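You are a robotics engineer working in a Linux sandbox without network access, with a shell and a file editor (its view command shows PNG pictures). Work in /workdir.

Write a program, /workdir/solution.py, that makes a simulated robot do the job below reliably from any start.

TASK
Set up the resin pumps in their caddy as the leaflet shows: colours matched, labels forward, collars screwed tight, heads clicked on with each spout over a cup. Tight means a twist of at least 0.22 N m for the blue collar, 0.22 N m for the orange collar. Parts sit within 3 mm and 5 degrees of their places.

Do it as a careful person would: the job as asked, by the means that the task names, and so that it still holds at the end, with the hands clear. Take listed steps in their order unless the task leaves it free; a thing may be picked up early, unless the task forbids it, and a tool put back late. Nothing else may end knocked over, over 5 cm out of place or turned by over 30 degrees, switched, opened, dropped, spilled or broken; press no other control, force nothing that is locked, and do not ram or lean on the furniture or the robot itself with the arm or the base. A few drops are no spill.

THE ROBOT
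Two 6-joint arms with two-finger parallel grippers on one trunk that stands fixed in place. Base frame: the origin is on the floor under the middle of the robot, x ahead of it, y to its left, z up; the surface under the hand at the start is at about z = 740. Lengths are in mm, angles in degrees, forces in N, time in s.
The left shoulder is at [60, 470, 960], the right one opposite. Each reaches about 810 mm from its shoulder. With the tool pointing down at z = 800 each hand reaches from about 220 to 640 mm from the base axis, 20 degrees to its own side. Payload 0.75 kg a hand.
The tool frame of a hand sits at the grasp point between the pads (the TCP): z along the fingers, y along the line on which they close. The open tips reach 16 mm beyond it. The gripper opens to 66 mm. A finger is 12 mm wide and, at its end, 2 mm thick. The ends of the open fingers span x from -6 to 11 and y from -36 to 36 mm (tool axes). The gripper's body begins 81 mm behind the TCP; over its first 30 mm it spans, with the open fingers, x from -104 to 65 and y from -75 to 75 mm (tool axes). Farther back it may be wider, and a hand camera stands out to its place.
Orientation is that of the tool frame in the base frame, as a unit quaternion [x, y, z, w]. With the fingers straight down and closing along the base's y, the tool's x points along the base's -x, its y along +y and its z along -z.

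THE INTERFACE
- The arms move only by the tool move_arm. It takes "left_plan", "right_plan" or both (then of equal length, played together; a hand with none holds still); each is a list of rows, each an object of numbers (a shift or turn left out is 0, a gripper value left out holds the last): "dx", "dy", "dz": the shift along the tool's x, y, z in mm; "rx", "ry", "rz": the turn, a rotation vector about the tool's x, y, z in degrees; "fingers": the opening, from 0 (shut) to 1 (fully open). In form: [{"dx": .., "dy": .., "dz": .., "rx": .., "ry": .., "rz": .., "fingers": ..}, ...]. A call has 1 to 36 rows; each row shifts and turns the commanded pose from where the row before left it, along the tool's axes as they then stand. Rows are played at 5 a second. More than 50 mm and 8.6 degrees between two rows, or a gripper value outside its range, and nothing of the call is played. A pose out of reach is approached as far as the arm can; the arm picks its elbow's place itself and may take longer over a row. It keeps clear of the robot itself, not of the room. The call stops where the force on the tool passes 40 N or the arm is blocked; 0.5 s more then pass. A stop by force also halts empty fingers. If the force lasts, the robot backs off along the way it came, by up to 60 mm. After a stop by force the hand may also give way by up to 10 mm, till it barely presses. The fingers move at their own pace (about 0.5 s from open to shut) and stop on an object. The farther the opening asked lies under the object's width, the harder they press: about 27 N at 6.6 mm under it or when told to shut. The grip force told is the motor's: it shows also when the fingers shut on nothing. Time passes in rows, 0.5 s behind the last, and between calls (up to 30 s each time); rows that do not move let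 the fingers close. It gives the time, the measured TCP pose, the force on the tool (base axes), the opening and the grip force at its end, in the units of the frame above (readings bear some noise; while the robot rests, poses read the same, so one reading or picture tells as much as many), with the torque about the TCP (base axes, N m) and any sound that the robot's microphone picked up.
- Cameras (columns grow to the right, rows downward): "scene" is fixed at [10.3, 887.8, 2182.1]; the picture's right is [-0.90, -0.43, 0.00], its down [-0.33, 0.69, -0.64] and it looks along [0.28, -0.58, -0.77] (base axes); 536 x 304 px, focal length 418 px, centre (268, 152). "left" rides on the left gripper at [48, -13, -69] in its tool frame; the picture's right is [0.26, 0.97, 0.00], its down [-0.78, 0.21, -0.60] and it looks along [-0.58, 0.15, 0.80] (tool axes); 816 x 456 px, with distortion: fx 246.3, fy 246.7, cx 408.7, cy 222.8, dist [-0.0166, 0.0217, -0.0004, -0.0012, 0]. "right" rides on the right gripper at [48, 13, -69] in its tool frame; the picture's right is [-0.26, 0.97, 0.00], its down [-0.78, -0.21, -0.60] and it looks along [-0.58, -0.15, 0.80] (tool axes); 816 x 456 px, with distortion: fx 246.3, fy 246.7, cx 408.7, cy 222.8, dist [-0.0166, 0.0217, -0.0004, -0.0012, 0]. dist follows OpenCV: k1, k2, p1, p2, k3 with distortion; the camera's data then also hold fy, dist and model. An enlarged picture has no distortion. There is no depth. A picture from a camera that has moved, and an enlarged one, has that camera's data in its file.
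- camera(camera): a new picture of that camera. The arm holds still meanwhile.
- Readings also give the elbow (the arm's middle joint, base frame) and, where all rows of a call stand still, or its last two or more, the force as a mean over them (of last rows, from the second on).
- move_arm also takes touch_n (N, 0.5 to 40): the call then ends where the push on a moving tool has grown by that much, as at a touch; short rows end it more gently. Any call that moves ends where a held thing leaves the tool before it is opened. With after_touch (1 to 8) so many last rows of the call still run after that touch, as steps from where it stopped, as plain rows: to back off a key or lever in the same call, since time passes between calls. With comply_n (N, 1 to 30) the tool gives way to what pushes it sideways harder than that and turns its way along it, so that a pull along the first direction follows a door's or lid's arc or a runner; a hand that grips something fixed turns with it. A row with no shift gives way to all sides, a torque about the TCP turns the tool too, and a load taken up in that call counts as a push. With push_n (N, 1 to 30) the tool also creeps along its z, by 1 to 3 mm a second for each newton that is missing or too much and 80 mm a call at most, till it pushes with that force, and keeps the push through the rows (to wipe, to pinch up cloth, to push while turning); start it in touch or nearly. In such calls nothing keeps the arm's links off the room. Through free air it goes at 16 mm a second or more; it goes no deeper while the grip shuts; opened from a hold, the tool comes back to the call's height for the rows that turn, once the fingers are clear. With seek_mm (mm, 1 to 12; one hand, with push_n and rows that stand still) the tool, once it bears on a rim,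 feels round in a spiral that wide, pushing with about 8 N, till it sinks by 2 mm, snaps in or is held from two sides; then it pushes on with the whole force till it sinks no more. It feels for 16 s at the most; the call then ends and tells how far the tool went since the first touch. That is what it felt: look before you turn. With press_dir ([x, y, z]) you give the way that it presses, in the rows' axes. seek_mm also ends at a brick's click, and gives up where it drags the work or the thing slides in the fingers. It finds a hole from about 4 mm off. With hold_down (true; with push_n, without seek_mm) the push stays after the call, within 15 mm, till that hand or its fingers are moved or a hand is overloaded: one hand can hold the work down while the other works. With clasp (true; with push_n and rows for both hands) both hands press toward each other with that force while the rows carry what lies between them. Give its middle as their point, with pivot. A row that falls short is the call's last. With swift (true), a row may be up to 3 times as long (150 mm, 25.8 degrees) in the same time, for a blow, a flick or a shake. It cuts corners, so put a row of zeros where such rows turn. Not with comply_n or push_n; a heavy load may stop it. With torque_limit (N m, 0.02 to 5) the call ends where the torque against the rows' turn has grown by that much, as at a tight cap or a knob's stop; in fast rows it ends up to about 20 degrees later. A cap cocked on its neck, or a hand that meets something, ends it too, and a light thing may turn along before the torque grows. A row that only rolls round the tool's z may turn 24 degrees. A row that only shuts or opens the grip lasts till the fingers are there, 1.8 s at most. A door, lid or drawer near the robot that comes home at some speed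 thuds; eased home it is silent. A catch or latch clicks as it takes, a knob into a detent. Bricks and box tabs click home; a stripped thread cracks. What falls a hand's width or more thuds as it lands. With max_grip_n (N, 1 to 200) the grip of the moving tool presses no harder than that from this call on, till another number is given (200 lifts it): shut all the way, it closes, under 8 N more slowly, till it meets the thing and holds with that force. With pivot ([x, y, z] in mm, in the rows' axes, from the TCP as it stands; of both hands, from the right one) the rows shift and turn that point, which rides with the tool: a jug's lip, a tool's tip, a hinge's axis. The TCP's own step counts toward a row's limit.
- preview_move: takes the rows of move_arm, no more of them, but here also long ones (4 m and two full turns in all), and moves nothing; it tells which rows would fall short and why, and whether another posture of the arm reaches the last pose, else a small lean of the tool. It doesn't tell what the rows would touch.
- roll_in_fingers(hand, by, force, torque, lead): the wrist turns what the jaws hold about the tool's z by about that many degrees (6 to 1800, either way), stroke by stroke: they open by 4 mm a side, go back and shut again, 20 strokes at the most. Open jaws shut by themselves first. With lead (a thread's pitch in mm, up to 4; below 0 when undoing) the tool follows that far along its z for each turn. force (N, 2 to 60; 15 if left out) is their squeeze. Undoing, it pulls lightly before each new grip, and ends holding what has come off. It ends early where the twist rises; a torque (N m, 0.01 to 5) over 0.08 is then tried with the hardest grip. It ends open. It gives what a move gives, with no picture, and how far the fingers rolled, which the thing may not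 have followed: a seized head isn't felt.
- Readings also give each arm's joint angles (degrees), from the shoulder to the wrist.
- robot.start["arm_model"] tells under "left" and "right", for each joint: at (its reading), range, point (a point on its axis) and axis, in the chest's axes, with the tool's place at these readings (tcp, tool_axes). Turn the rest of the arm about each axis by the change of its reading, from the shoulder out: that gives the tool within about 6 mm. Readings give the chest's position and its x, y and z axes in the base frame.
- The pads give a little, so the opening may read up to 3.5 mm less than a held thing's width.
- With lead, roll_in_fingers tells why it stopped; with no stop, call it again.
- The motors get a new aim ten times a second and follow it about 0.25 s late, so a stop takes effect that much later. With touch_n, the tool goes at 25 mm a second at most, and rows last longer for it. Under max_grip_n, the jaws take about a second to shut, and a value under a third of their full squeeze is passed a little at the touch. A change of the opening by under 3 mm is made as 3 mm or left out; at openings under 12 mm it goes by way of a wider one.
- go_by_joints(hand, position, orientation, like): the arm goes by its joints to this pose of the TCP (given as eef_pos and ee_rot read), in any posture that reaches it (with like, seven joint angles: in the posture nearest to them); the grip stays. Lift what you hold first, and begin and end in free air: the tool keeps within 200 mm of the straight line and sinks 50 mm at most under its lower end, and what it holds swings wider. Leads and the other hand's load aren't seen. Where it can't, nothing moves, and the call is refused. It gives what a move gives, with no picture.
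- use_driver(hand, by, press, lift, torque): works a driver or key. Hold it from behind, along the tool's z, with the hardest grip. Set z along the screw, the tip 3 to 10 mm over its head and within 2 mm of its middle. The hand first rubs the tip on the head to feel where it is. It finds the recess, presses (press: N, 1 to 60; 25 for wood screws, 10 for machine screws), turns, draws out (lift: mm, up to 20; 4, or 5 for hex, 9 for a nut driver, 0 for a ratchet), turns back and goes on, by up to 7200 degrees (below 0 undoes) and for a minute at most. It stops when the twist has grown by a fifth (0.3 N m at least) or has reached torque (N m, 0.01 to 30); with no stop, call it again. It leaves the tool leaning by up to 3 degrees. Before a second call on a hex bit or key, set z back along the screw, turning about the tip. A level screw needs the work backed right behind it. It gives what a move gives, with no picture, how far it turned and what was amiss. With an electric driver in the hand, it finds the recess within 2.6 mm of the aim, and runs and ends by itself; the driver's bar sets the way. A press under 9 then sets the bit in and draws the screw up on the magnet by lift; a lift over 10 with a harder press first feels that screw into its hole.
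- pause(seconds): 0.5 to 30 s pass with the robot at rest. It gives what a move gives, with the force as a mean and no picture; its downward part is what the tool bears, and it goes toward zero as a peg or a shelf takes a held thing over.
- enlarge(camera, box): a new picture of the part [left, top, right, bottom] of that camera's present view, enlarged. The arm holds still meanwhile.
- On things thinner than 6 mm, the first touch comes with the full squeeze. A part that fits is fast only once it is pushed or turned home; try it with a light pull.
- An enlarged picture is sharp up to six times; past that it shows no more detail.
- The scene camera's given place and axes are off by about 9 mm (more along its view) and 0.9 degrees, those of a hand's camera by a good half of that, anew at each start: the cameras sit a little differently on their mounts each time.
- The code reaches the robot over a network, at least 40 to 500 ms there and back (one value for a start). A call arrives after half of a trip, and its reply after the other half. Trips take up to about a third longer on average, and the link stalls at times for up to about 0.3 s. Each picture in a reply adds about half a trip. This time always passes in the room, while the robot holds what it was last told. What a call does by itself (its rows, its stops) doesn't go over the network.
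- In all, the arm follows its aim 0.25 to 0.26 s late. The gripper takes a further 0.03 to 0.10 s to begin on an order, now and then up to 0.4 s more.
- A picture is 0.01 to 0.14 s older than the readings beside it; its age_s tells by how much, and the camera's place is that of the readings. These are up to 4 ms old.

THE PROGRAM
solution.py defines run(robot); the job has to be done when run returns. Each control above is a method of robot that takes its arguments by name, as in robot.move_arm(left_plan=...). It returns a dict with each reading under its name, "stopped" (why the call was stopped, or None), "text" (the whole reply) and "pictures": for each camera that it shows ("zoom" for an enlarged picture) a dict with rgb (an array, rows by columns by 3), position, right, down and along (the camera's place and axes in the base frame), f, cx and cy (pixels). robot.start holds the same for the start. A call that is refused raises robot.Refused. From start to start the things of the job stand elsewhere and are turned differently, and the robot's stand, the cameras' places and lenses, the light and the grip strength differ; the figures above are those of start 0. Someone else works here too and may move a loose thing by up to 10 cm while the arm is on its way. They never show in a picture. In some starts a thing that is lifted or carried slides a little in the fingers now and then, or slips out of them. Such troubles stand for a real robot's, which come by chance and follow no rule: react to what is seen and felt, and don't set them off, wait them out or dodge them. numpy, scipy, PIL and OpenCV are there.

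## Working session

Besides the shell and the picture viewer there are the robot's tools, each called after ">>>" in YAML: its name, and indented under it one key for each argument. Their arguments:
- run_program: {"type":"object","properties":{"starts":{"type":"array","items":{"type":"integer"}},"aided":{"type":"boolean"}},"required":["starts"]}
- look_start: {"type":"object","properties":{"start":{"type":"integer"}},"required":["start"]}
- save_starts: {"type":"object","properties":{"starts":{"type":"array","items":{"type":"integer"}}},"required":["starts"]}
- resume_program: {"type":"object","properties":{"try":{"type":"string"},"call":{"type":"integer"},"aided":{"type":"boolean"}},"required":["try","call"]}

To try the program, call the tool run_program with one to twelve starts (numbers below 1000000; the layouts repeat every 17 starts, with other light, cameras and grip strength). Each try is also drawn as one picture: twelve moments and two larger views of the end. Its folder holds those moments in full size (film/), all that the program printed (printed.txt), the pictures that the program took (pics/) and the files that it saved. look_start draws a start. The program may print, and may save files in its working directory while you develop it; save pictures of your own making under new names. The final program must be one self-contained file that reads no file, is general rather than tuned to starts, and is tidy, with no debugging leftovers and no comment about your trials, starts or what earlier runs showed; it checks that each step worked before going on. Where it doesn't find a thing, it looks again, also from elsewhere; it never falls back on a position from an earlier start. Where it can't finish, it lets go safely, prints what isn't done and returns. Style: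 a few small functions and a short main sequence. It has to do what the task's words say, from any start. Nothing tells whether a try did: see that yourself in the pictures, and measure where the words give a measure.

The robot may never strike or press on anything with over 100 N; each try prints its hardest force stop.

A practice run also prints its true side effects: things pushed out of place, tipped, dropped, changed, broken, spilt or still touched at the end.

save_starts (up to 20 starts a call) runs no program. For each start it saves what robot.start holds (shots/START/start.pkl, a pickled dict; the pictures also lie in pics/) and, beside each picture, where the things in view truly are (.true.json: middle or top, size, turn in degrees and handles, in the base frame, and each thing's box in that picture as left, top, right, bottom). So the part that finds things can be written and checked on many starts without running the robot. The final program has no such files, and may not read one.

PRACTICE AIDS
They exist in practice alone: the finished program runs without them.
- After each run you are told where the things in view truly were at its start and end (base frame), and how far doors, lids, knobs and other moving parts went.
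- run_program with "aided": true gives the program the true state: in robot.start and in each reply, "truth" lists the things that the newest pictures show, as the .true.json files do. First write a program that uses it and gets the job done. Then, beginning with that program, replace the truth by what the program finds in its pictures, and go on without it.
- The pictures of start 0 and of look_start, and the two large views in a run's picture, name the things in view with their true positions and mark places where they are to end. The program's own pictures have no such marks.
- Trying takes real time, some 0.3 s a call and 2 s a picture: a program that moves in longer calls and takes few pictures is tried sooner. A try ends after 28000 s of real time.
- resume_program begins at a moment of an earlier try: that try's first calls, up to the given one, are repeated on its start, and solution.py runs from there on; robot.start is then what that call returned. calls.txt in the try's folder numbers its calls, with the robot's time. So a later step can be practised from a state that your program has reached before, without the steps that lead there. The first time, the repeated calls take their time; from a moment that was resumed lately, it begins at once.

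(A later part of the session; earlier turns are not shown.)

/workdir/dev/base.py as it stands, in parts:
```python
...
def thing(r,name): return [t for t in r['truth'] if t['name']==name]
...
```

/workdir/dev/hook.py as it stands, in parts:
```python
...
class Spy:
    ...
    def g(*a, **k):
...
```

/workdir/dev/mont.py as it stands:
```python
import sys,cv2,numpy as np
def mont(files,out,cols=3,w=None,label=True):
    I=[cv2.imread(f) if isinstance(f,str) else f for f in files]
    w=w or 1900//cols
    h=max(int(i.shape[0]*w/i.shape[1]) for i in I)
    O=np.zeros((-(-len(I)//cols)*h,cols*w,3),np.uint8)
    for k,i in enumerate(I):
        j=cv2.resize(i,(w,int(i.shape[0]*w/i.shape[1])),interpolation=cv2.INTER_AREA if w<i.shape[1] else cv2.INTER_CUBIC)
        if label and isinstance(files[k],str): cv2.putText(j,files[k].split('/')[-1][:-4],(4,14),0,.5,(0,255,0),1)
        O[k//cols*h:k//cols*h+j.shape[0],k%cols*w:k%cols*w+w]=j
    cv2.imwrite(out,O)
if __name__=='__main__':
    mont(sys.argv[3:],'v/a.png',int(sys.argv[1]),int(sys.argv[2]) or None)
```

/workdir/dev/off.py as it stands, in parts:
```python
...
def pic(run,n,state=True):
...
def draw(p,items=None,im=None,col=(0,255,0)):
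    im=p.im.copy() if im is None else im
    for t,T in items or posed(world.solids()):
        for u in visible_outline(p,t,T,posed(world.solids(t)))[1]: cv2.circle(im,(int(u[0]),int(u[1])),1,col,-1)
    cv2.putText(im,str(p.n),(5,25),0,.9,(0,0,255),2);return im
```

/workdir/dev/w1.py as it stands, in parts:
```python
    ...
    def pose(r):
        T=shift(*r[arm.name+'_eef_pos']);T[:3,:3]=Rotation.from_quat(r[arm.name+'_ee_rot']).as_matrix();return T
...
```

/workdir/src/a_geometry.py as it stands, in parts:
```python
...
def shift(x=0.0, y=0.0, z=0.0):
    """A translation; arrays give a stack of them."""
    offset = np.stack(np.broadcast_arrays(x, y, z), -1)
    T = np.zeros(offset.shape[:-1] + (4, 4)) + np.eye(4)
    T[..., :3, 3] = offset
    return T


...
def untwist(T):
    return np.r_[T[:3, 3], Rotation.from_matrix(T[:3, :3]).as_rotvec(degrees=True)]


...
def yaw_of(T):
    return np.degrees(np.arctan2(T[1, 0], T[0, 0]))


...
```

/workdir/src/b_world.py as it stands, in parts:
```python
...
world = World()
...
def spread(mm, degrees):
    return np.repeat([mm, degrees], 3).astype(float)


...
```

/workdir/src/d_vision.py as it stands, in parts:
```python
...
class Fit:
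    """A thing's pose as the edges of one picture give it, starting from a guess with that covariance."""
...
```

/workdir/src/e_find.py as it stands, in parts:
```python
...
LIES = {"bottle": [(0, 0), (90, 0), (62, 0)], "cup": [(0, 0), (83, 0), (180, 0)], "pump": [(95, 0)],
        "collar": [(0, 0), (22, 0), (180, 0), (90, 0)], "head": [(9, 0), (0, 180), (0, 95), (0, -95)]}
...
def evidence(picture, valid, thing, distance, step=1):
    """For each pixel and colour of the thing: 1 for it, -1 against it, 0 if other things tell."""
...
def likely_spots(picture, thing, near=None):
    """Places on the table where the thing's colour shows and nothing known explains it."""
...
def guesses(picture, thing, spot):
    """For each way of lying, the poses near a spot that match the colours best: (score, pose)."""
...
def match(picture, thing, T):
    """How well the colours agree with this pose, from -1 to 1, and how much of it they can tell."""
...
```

```bash
cd /workdir && dev/lg 016_start11 | grep -v 'joints allow' | tail -42 | cut -c1-110 | paste - - - | cut -c1-250; cd dev; cat > w2.py <<'E'
from off import *
run=sys.argv[1];ims=[]
for n in map(int,sys.argv[2:]):
    p=pic(run,n);ims.append(draw(p))
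mont(ims,'/workdir/v/a.png',3,600)
E
python3 w2.py 016_start11 13 14 15 16 17 18
```

```text
[66 t109] PIC 27 right f 352	[66 t109] fused caddy q 0.65 seen 0.23 chi 3 err [8. -5.8 -0. ] tilt 0/0 yaw -90/-90	[69 t115] PIC 28 left f 486
[69 t115] fused caddy q 0.71 seen 0.60 chi 4 err [7.8 -5.5 -0. ] tilt 0/0 yaw -90/-90	[72 t119] PIC 29 right f 447	[75 t123] PIC 30 left f 468
[75 t123] fused caddy q 0.79 seen 0.57 chi 5 err [7.7 -5.1 -0. ] tilt 0/0 yaw -90/-90	[78 t127] PIC 31 right f 482	[78 t127] fused caddy q 0.78 seen 0.21 chi 1 err [7.7 -5. -0. ] tilt 0/0 yaw -90/-90
[81 t131] PIC 32 left f 435	[84 t135] PIC 33 right f 422	[84 t135] fused caddy q 0.87 seen 0.48 chi 3 err [7.6 -5. -0. ] tilt 0/0 yaw -90/-90
[86 t137] PIC 34 right f 369	[86 t137] fused caddy q 0.71 seen 0.84 chi 7 err [7.4 -5.3 -0. ] tilt 0/0 yaw -90/-90	[89 t141] PIC 35 left f 432
[92 t146] PIC 36 right f 416	[92 t146] fused caddy q 0.84 seen 0.49 chi 2 err [7.4 -5.2 -0. ] tilt 0/0 yaw -90/-90	[95 t151] PIC 37 left f 406
[98 t155] PIC 38 right f 440	[100 t157] PIC 39 right f 478	[100 t157] !! locate cannot find the rack
[100 t157] Traceback (most recent call last):	 File "solution.py", line 1844, in run	 try: _run(Spy(robot))
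 ~~~~^^^^^^^^^^^^	 File "solution.py", line 1748, in run	 survey()
 ~~~~~~^^	 File "solution.py", line 1257, in survey	 locate(rack, 1)
 ~~~~~~^^^^^^^^^	 File "solution.py", line 1822, in g	 try: r = f(*a, **k)
 ~^^^^^^^^^	 File "solution.py", line 1224, in locate	 search(thing, near=last)
 ~~~~~~^^^^^^^^^^^^^^^^^^	 File "solution.py", line 1217, in search	 raise Trouble("cannot find the " + ", ".join(missing))
<run_path>.Trouble: cannot find the rack		[100 t157] real 75 cpu 16
```

View /workdir/v/a.png

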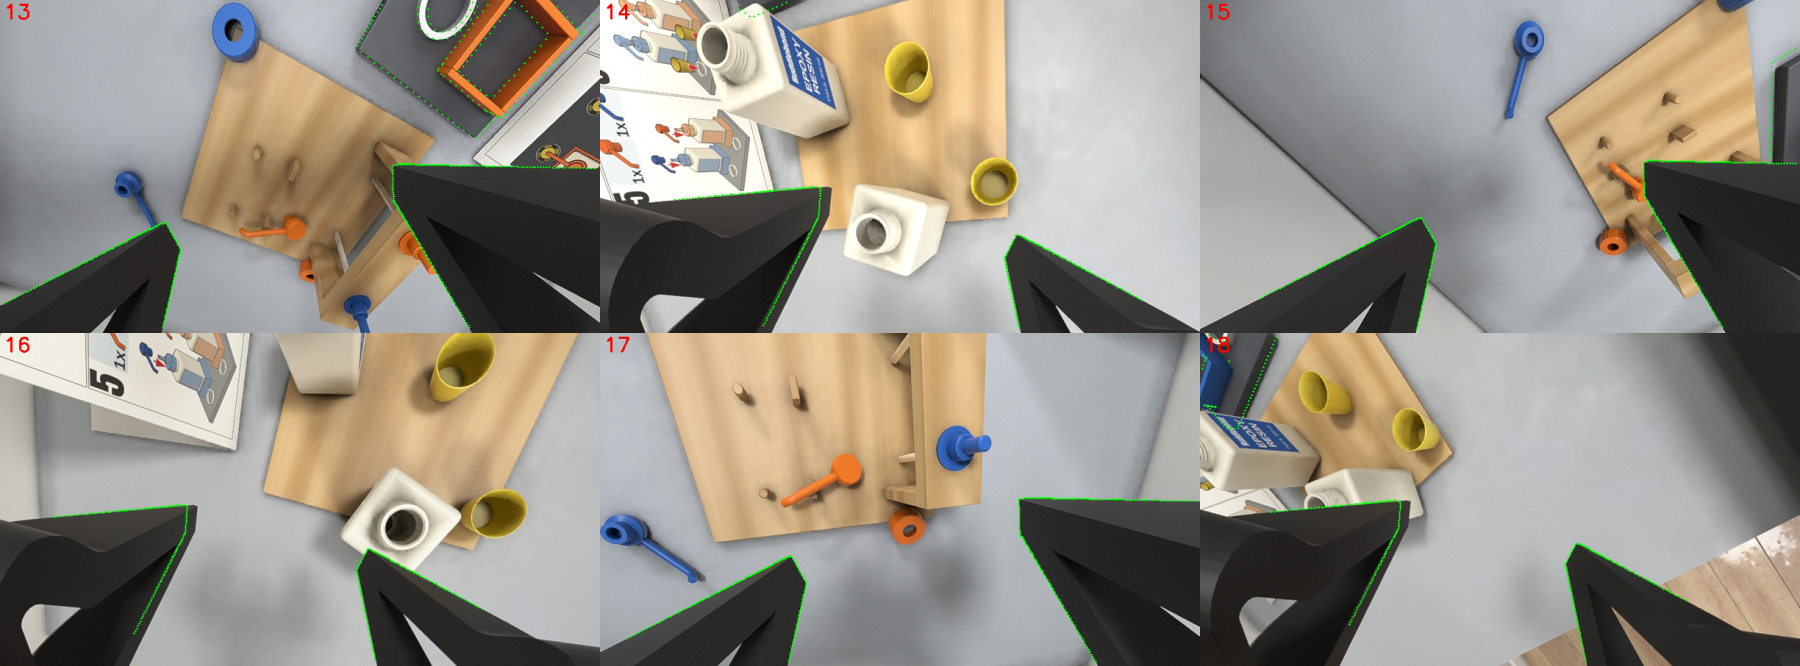

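```bash
cd /workdir && dev/lg 016_start11 | grep -v 'joints allow' | head -30 | cut -c1-100 | paste - - | cut -c1-200; cd dev; cat > w3.py <<'E'
from off import *
run=sys.argv[1];kind=sys.argv[2];ims=[]
for n in map(int,sys.argv[3:]):
    p=pic(run,n);thing=[t for t in world.things if str(t)==kind][0];thing.known=False
    spots=likely_spots(p,thing);print(n,'spots',spots)
    found=sorted([g for s in spots for g in guesses(p,thing,s)],key=lambda g:-g[0])
    doubt=np.diag(spread(2+thing.radius/12,7 if thing.kind in LIES else 3)**2)
    for score,T in found[:2]:
        fit=Fit(p,thing,Fit(p,thing,T,doubt).T,doubt/2);a,told=match(p,thing,fit.T)
        print('  score %.2f q %.2f agree %.2f told %.2f seen %.2f'%(score,fit.quality,a,told,fit.seen),fit.T[:3,3],round(yaw_of(fit.T)))
        ims.append(draw(p,[(thing,fit.T)],draw(p,[(thing,T)],col=(255,0,255))))
    ev=evidence(p,np.ones(p.size[::-1],bool),thing,0*np.ones(p.size[::-1]))[...,0]
    ims.append(cv2.cvtColor(np.uint8(127+127*ev),8))
mont(ims,'/workdir/v/a.png',3,600)
E
python3 w3.py 016_start11 rack 13 17 22 24
```

```text
[2 t4] PIC 1 left f 367	[4 t6] PIC 2 right f 367
[4 t6] >> locate caddy 4 right	[6 t10] PIC 3 right f 414
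[6 t10] fused caddy q 0.89 seen 1.00 chi 3 err [11.4 -11.1 0. ] tilt 0/0 yaw -92/-90	[6 t10] fused caddy q 0.90 seen 1.00 chi 0 err [11.7 -11.2 0. ] tilt 0/0 yaw -92/-90
[8 t11] PIC 4 right f 480	[8 t11] fused caddy q 0.96 seen 0.99 chi 4 err [14.8 -11.8 -0. ] tilt 0/0 yaw -93/-90
[10 t14] PIC 5 right f 546	[10 t14] fused caddy q 0.93 seen 0.96 chi 9 err [10.4 -9.5 0. ] tilt 0/0 yaw -91/-90
[12 t18] PIC 6 right f 539	[12 t18] fused caddy q 0.76 seen 1.00 chi 2 err [10.7 -9.1 0. ] tilt 0/0 yaw -91/-90
[14 t21] PIC 7 right f 504	[14 t21] fused caddy q 0.94 seen 0.99 chi 2 err [10.9 -8.7 0. ] tilt 0/0 yaw -91/-90
[14 t21] >> locate caddy 4 left	[17 t28] PIC 8 left f 537
[17 t28] fused caddy q 0.93 seen 1.00 chi 4 err [7.6 -4.2 0. ] tilt 0/0 yaw -90/-90	[19 t32] PIC 9 left f 664
[19 t32] fused caddy q 0.95 seen 0.98 chi 13 err [8.9 -6. -0. ] tilt 0/0 yaw -90/-90	[21 t37] PIC 10 left f 652
[21 t37] fused caddy q 0.78 seen 1.00 chi 20 err [8. -5.3 -0. ] tilt 0/0 yaw -90/-90	[23 t40] PIC 11 left f 488
[23 t40] fused caddy q 0.93 seen 0.99 chi 9 err [8.3 -5.7 -0. ] tilt 0/0 yaw -90/-90	[23 t40] >> locate rack 1
[26 t47] PIC 12 right f 414	[26 t47] fused caddy q 0.89 seen 1.00 chi 2 err [8.3 -5.6 -0. ] tilt 0/0 yaw -90/-90
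[28 t49] PIC 13 right f 398	[28 t49] fused caddy q 0.97 seen 0.27 chi 3 err [8.3 -5.7 -0. ] tilt 0/0 yaw -90/-90
[31 t55] PIC 14 left f 417	[34 t59] PIC 15 right f 390
13 spots [array([ 536.7, -344.1,  780. ]), array([ 678.5, -442.5,  780. ])]
  score 0.41 q 0.12 agree 0.05 told 0.81 seen 0.92 [ 535.1 -438.2  744.2] -20
  score 0.38 q 0.85 agree 0.57 told 0.60 seen 0.82 [ 523.2 -351.   739.5] -85
17 spots [array([ 553.8, -359.7,  780. ])]
  score 0.30 q 0.22 agree 0.56 told 0.55 seen 0.58 [ 519.3 -387.8  736.6] -59
  score 0.26 q 0.10 agree 0.03 told 0.53 seen 0.67 [ 559.2 -328.1  742. ] 167
22 spots [array([ 567.6, -325.2,  780. ])]
  score 0.24 q 0.22 agree 0.49 told 0.52 seen 0.50 [ 504.8 -297.3  742.3] -120
  score 0.22 q 0.11 agree 0.36 told 0.48 seen 0.41 [ 537.7 -378.6  735.3] -60
24 spots [array([ 498.8, -419.2,  780. ])]
  score 0.23 q 0.11 agree -0.03 told 0.44 seen 0.48 [ 506.9 -463.3  744.3] 31
  score 0.14 q 0.09 agree 0.32 told 0.29 seen 0.45 [ 480.4 -387.7  746. ] 131
```

View /workdir/v/a.png

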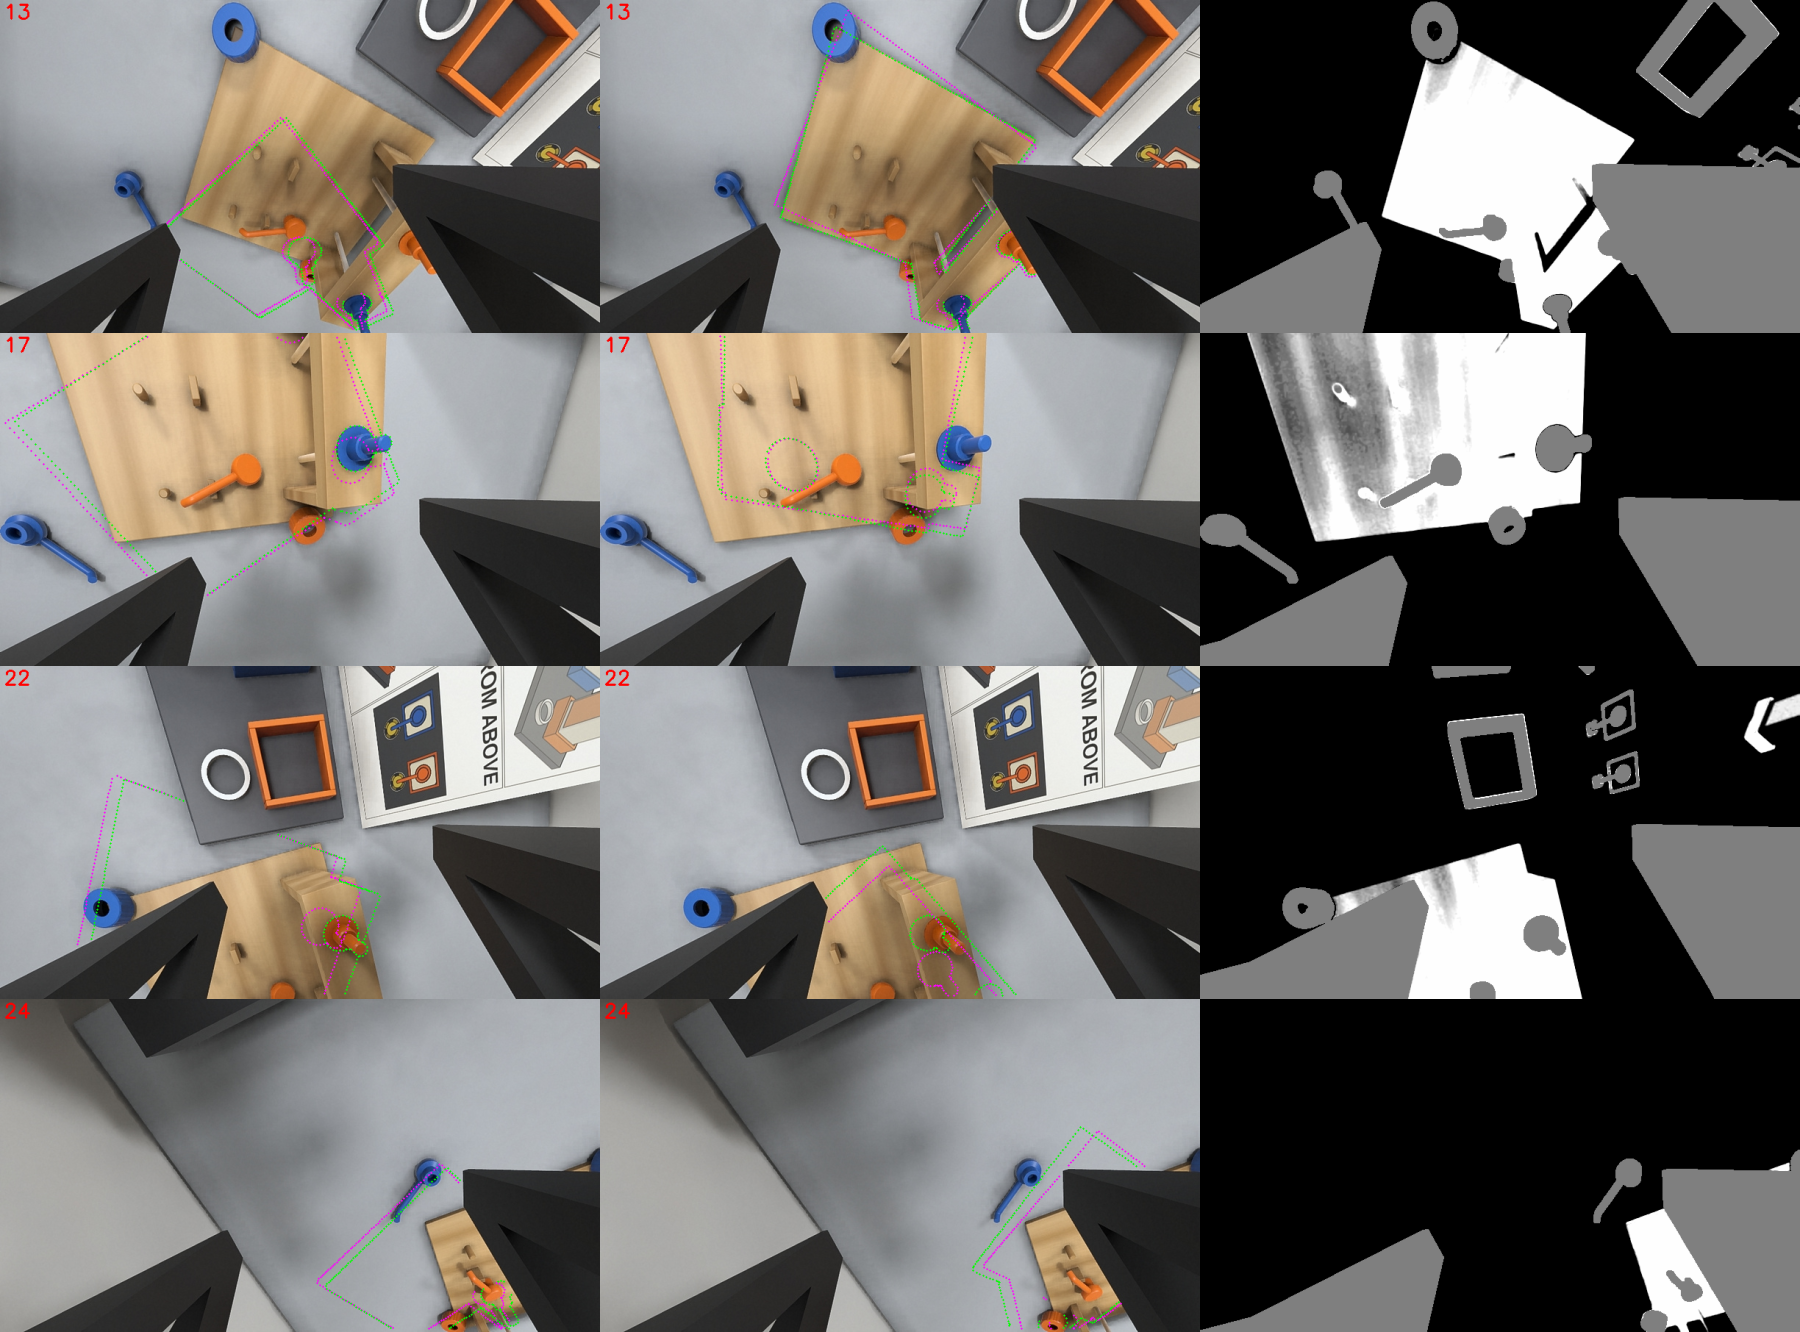

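```bash
cd /workdir/dev; cat > w4.py <<'E'
from off import *
ims=[]
for run in sys.argv[1:]:
  for n in (1,2):
    p=pic(run,n);arm=p.arm
    fits = [Fit(p, arm.hand, arm.pose() @ shift(x, y), np.diag(spread(3, 0.4) ** 2)) for x in (-6, 0, 6) for y in (-6, 0, 6)]
    fits.sort(key=lambda f:-f.quality)
    print(run,n,[(round(f.quality,2),untwist(inv(arm.pose())@f.T)) for f in fits[:2]])
    if len(ims)<2: ims.append(draw(p,[(arm.hand,fits[0].T)]))
mont(ims,'/workdir/v/a.png',2,816)
E
python3 w4.py 016_start11 016_start0 016_start2 012_start28 012_start17 012_start18
```

```text
016_start11 1 [(np.float64(0.93), array([-0.1,  0.1,  5.2,  0.2, -0.1, -0.5])), (np.float64(0.92), array([-0. ,  0.1,  5. ,  0.2, -0.1, -0.5]))]
016_start11 2 [(np.float64(0.99), array([ 7.6,  2.6, -7.2, -0. ,  0. , -0. ])), (np.float64(0.99), array([ 7.6,  2.6, -7.2, -0. ,  0. , -0.1]))]
016_start0 1 [(np.float64(1.0), array([-1.2,  1.8, -2.2,  0.1,  0.1, -0.2])), (np.float64(1.0), array([-1.2,  1.9, -2.2,  0.1,  0.1, -0.2]))]
016_start0 2 [(np.float64(1.0), array([ 0.4,  2.2,  1.9, -0. , -0.1, -0.2])), (np.float64(1.0), array([ 0.3,  2.2,  2. ,  0. , -0.1, -0.1]))]
016_start2 1 [(np.float64(1.0), array([-0. ,  2. ,  5.9,  0. , -0.1,  0.1])), (np.float64(1.0), array([-0. ,  2. ,  5.9,  0. , -0.1,  0.1]))]
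016_start2 2 [(np.float64(1.0), array([-1.2, -4. ,  4.6, -0.1, -0. ,  0.1])), (np.float64(1.0), array([-1.2, -4.1,  4.6, -0.1, -0. ,  0. ]))]
012_start28 1 [(np.float64(1.0), array([ 5.5, -2.6, -0.4,  0. , -0.2, -0. ])), (np.float64(1.0), array([ 5.5, -2.6, -0.4,  0.1, -0.2, -0. ]))]
012_start28 2 [(np.float64(0.89), array([ 5.5, -2.7, -0.3,  0.1, -0.2, -0. ])), (np.float64(0.89), array([ 5.6, -2.7, -0.4,  0.1, -0.2, -0. ]))]
012_start17 1 [(np.float64(0.98), array([ 4.9, -7.8, -8.8, -0. ,  0.1,  0.2])), (np.float64(0.8), array([ 2.6, -7. , -2.4, -0.3,  0. ,  0.7]))]
012_start17 2 [(np.float64(0.99), array([ 4.9, -7.9, -8.7, -0.1,  0.1,  0.2])), (np.float64(0.79), array([ 3.1, -7.2, -3.5, -0.3,  0. ,  0.6]))]
012_start18 1 [(np.float64(1.0), array([ 0.8,  2.5, -6.5,  0. ,  0. , -0.1])), (np.float64(1.0), array([ 0.8,  2.5, -6.5,  0. ,  0. , -0.1]))]
012_start18 2 [(np.float64(0.98), array([ 0.7,  2.5, -6.1,  0.1,  0. , -0.1])), (np.float64(0.98), array([ 0.7,  2.5, -6.1,  0. ,  0. , -0.1]))]
```

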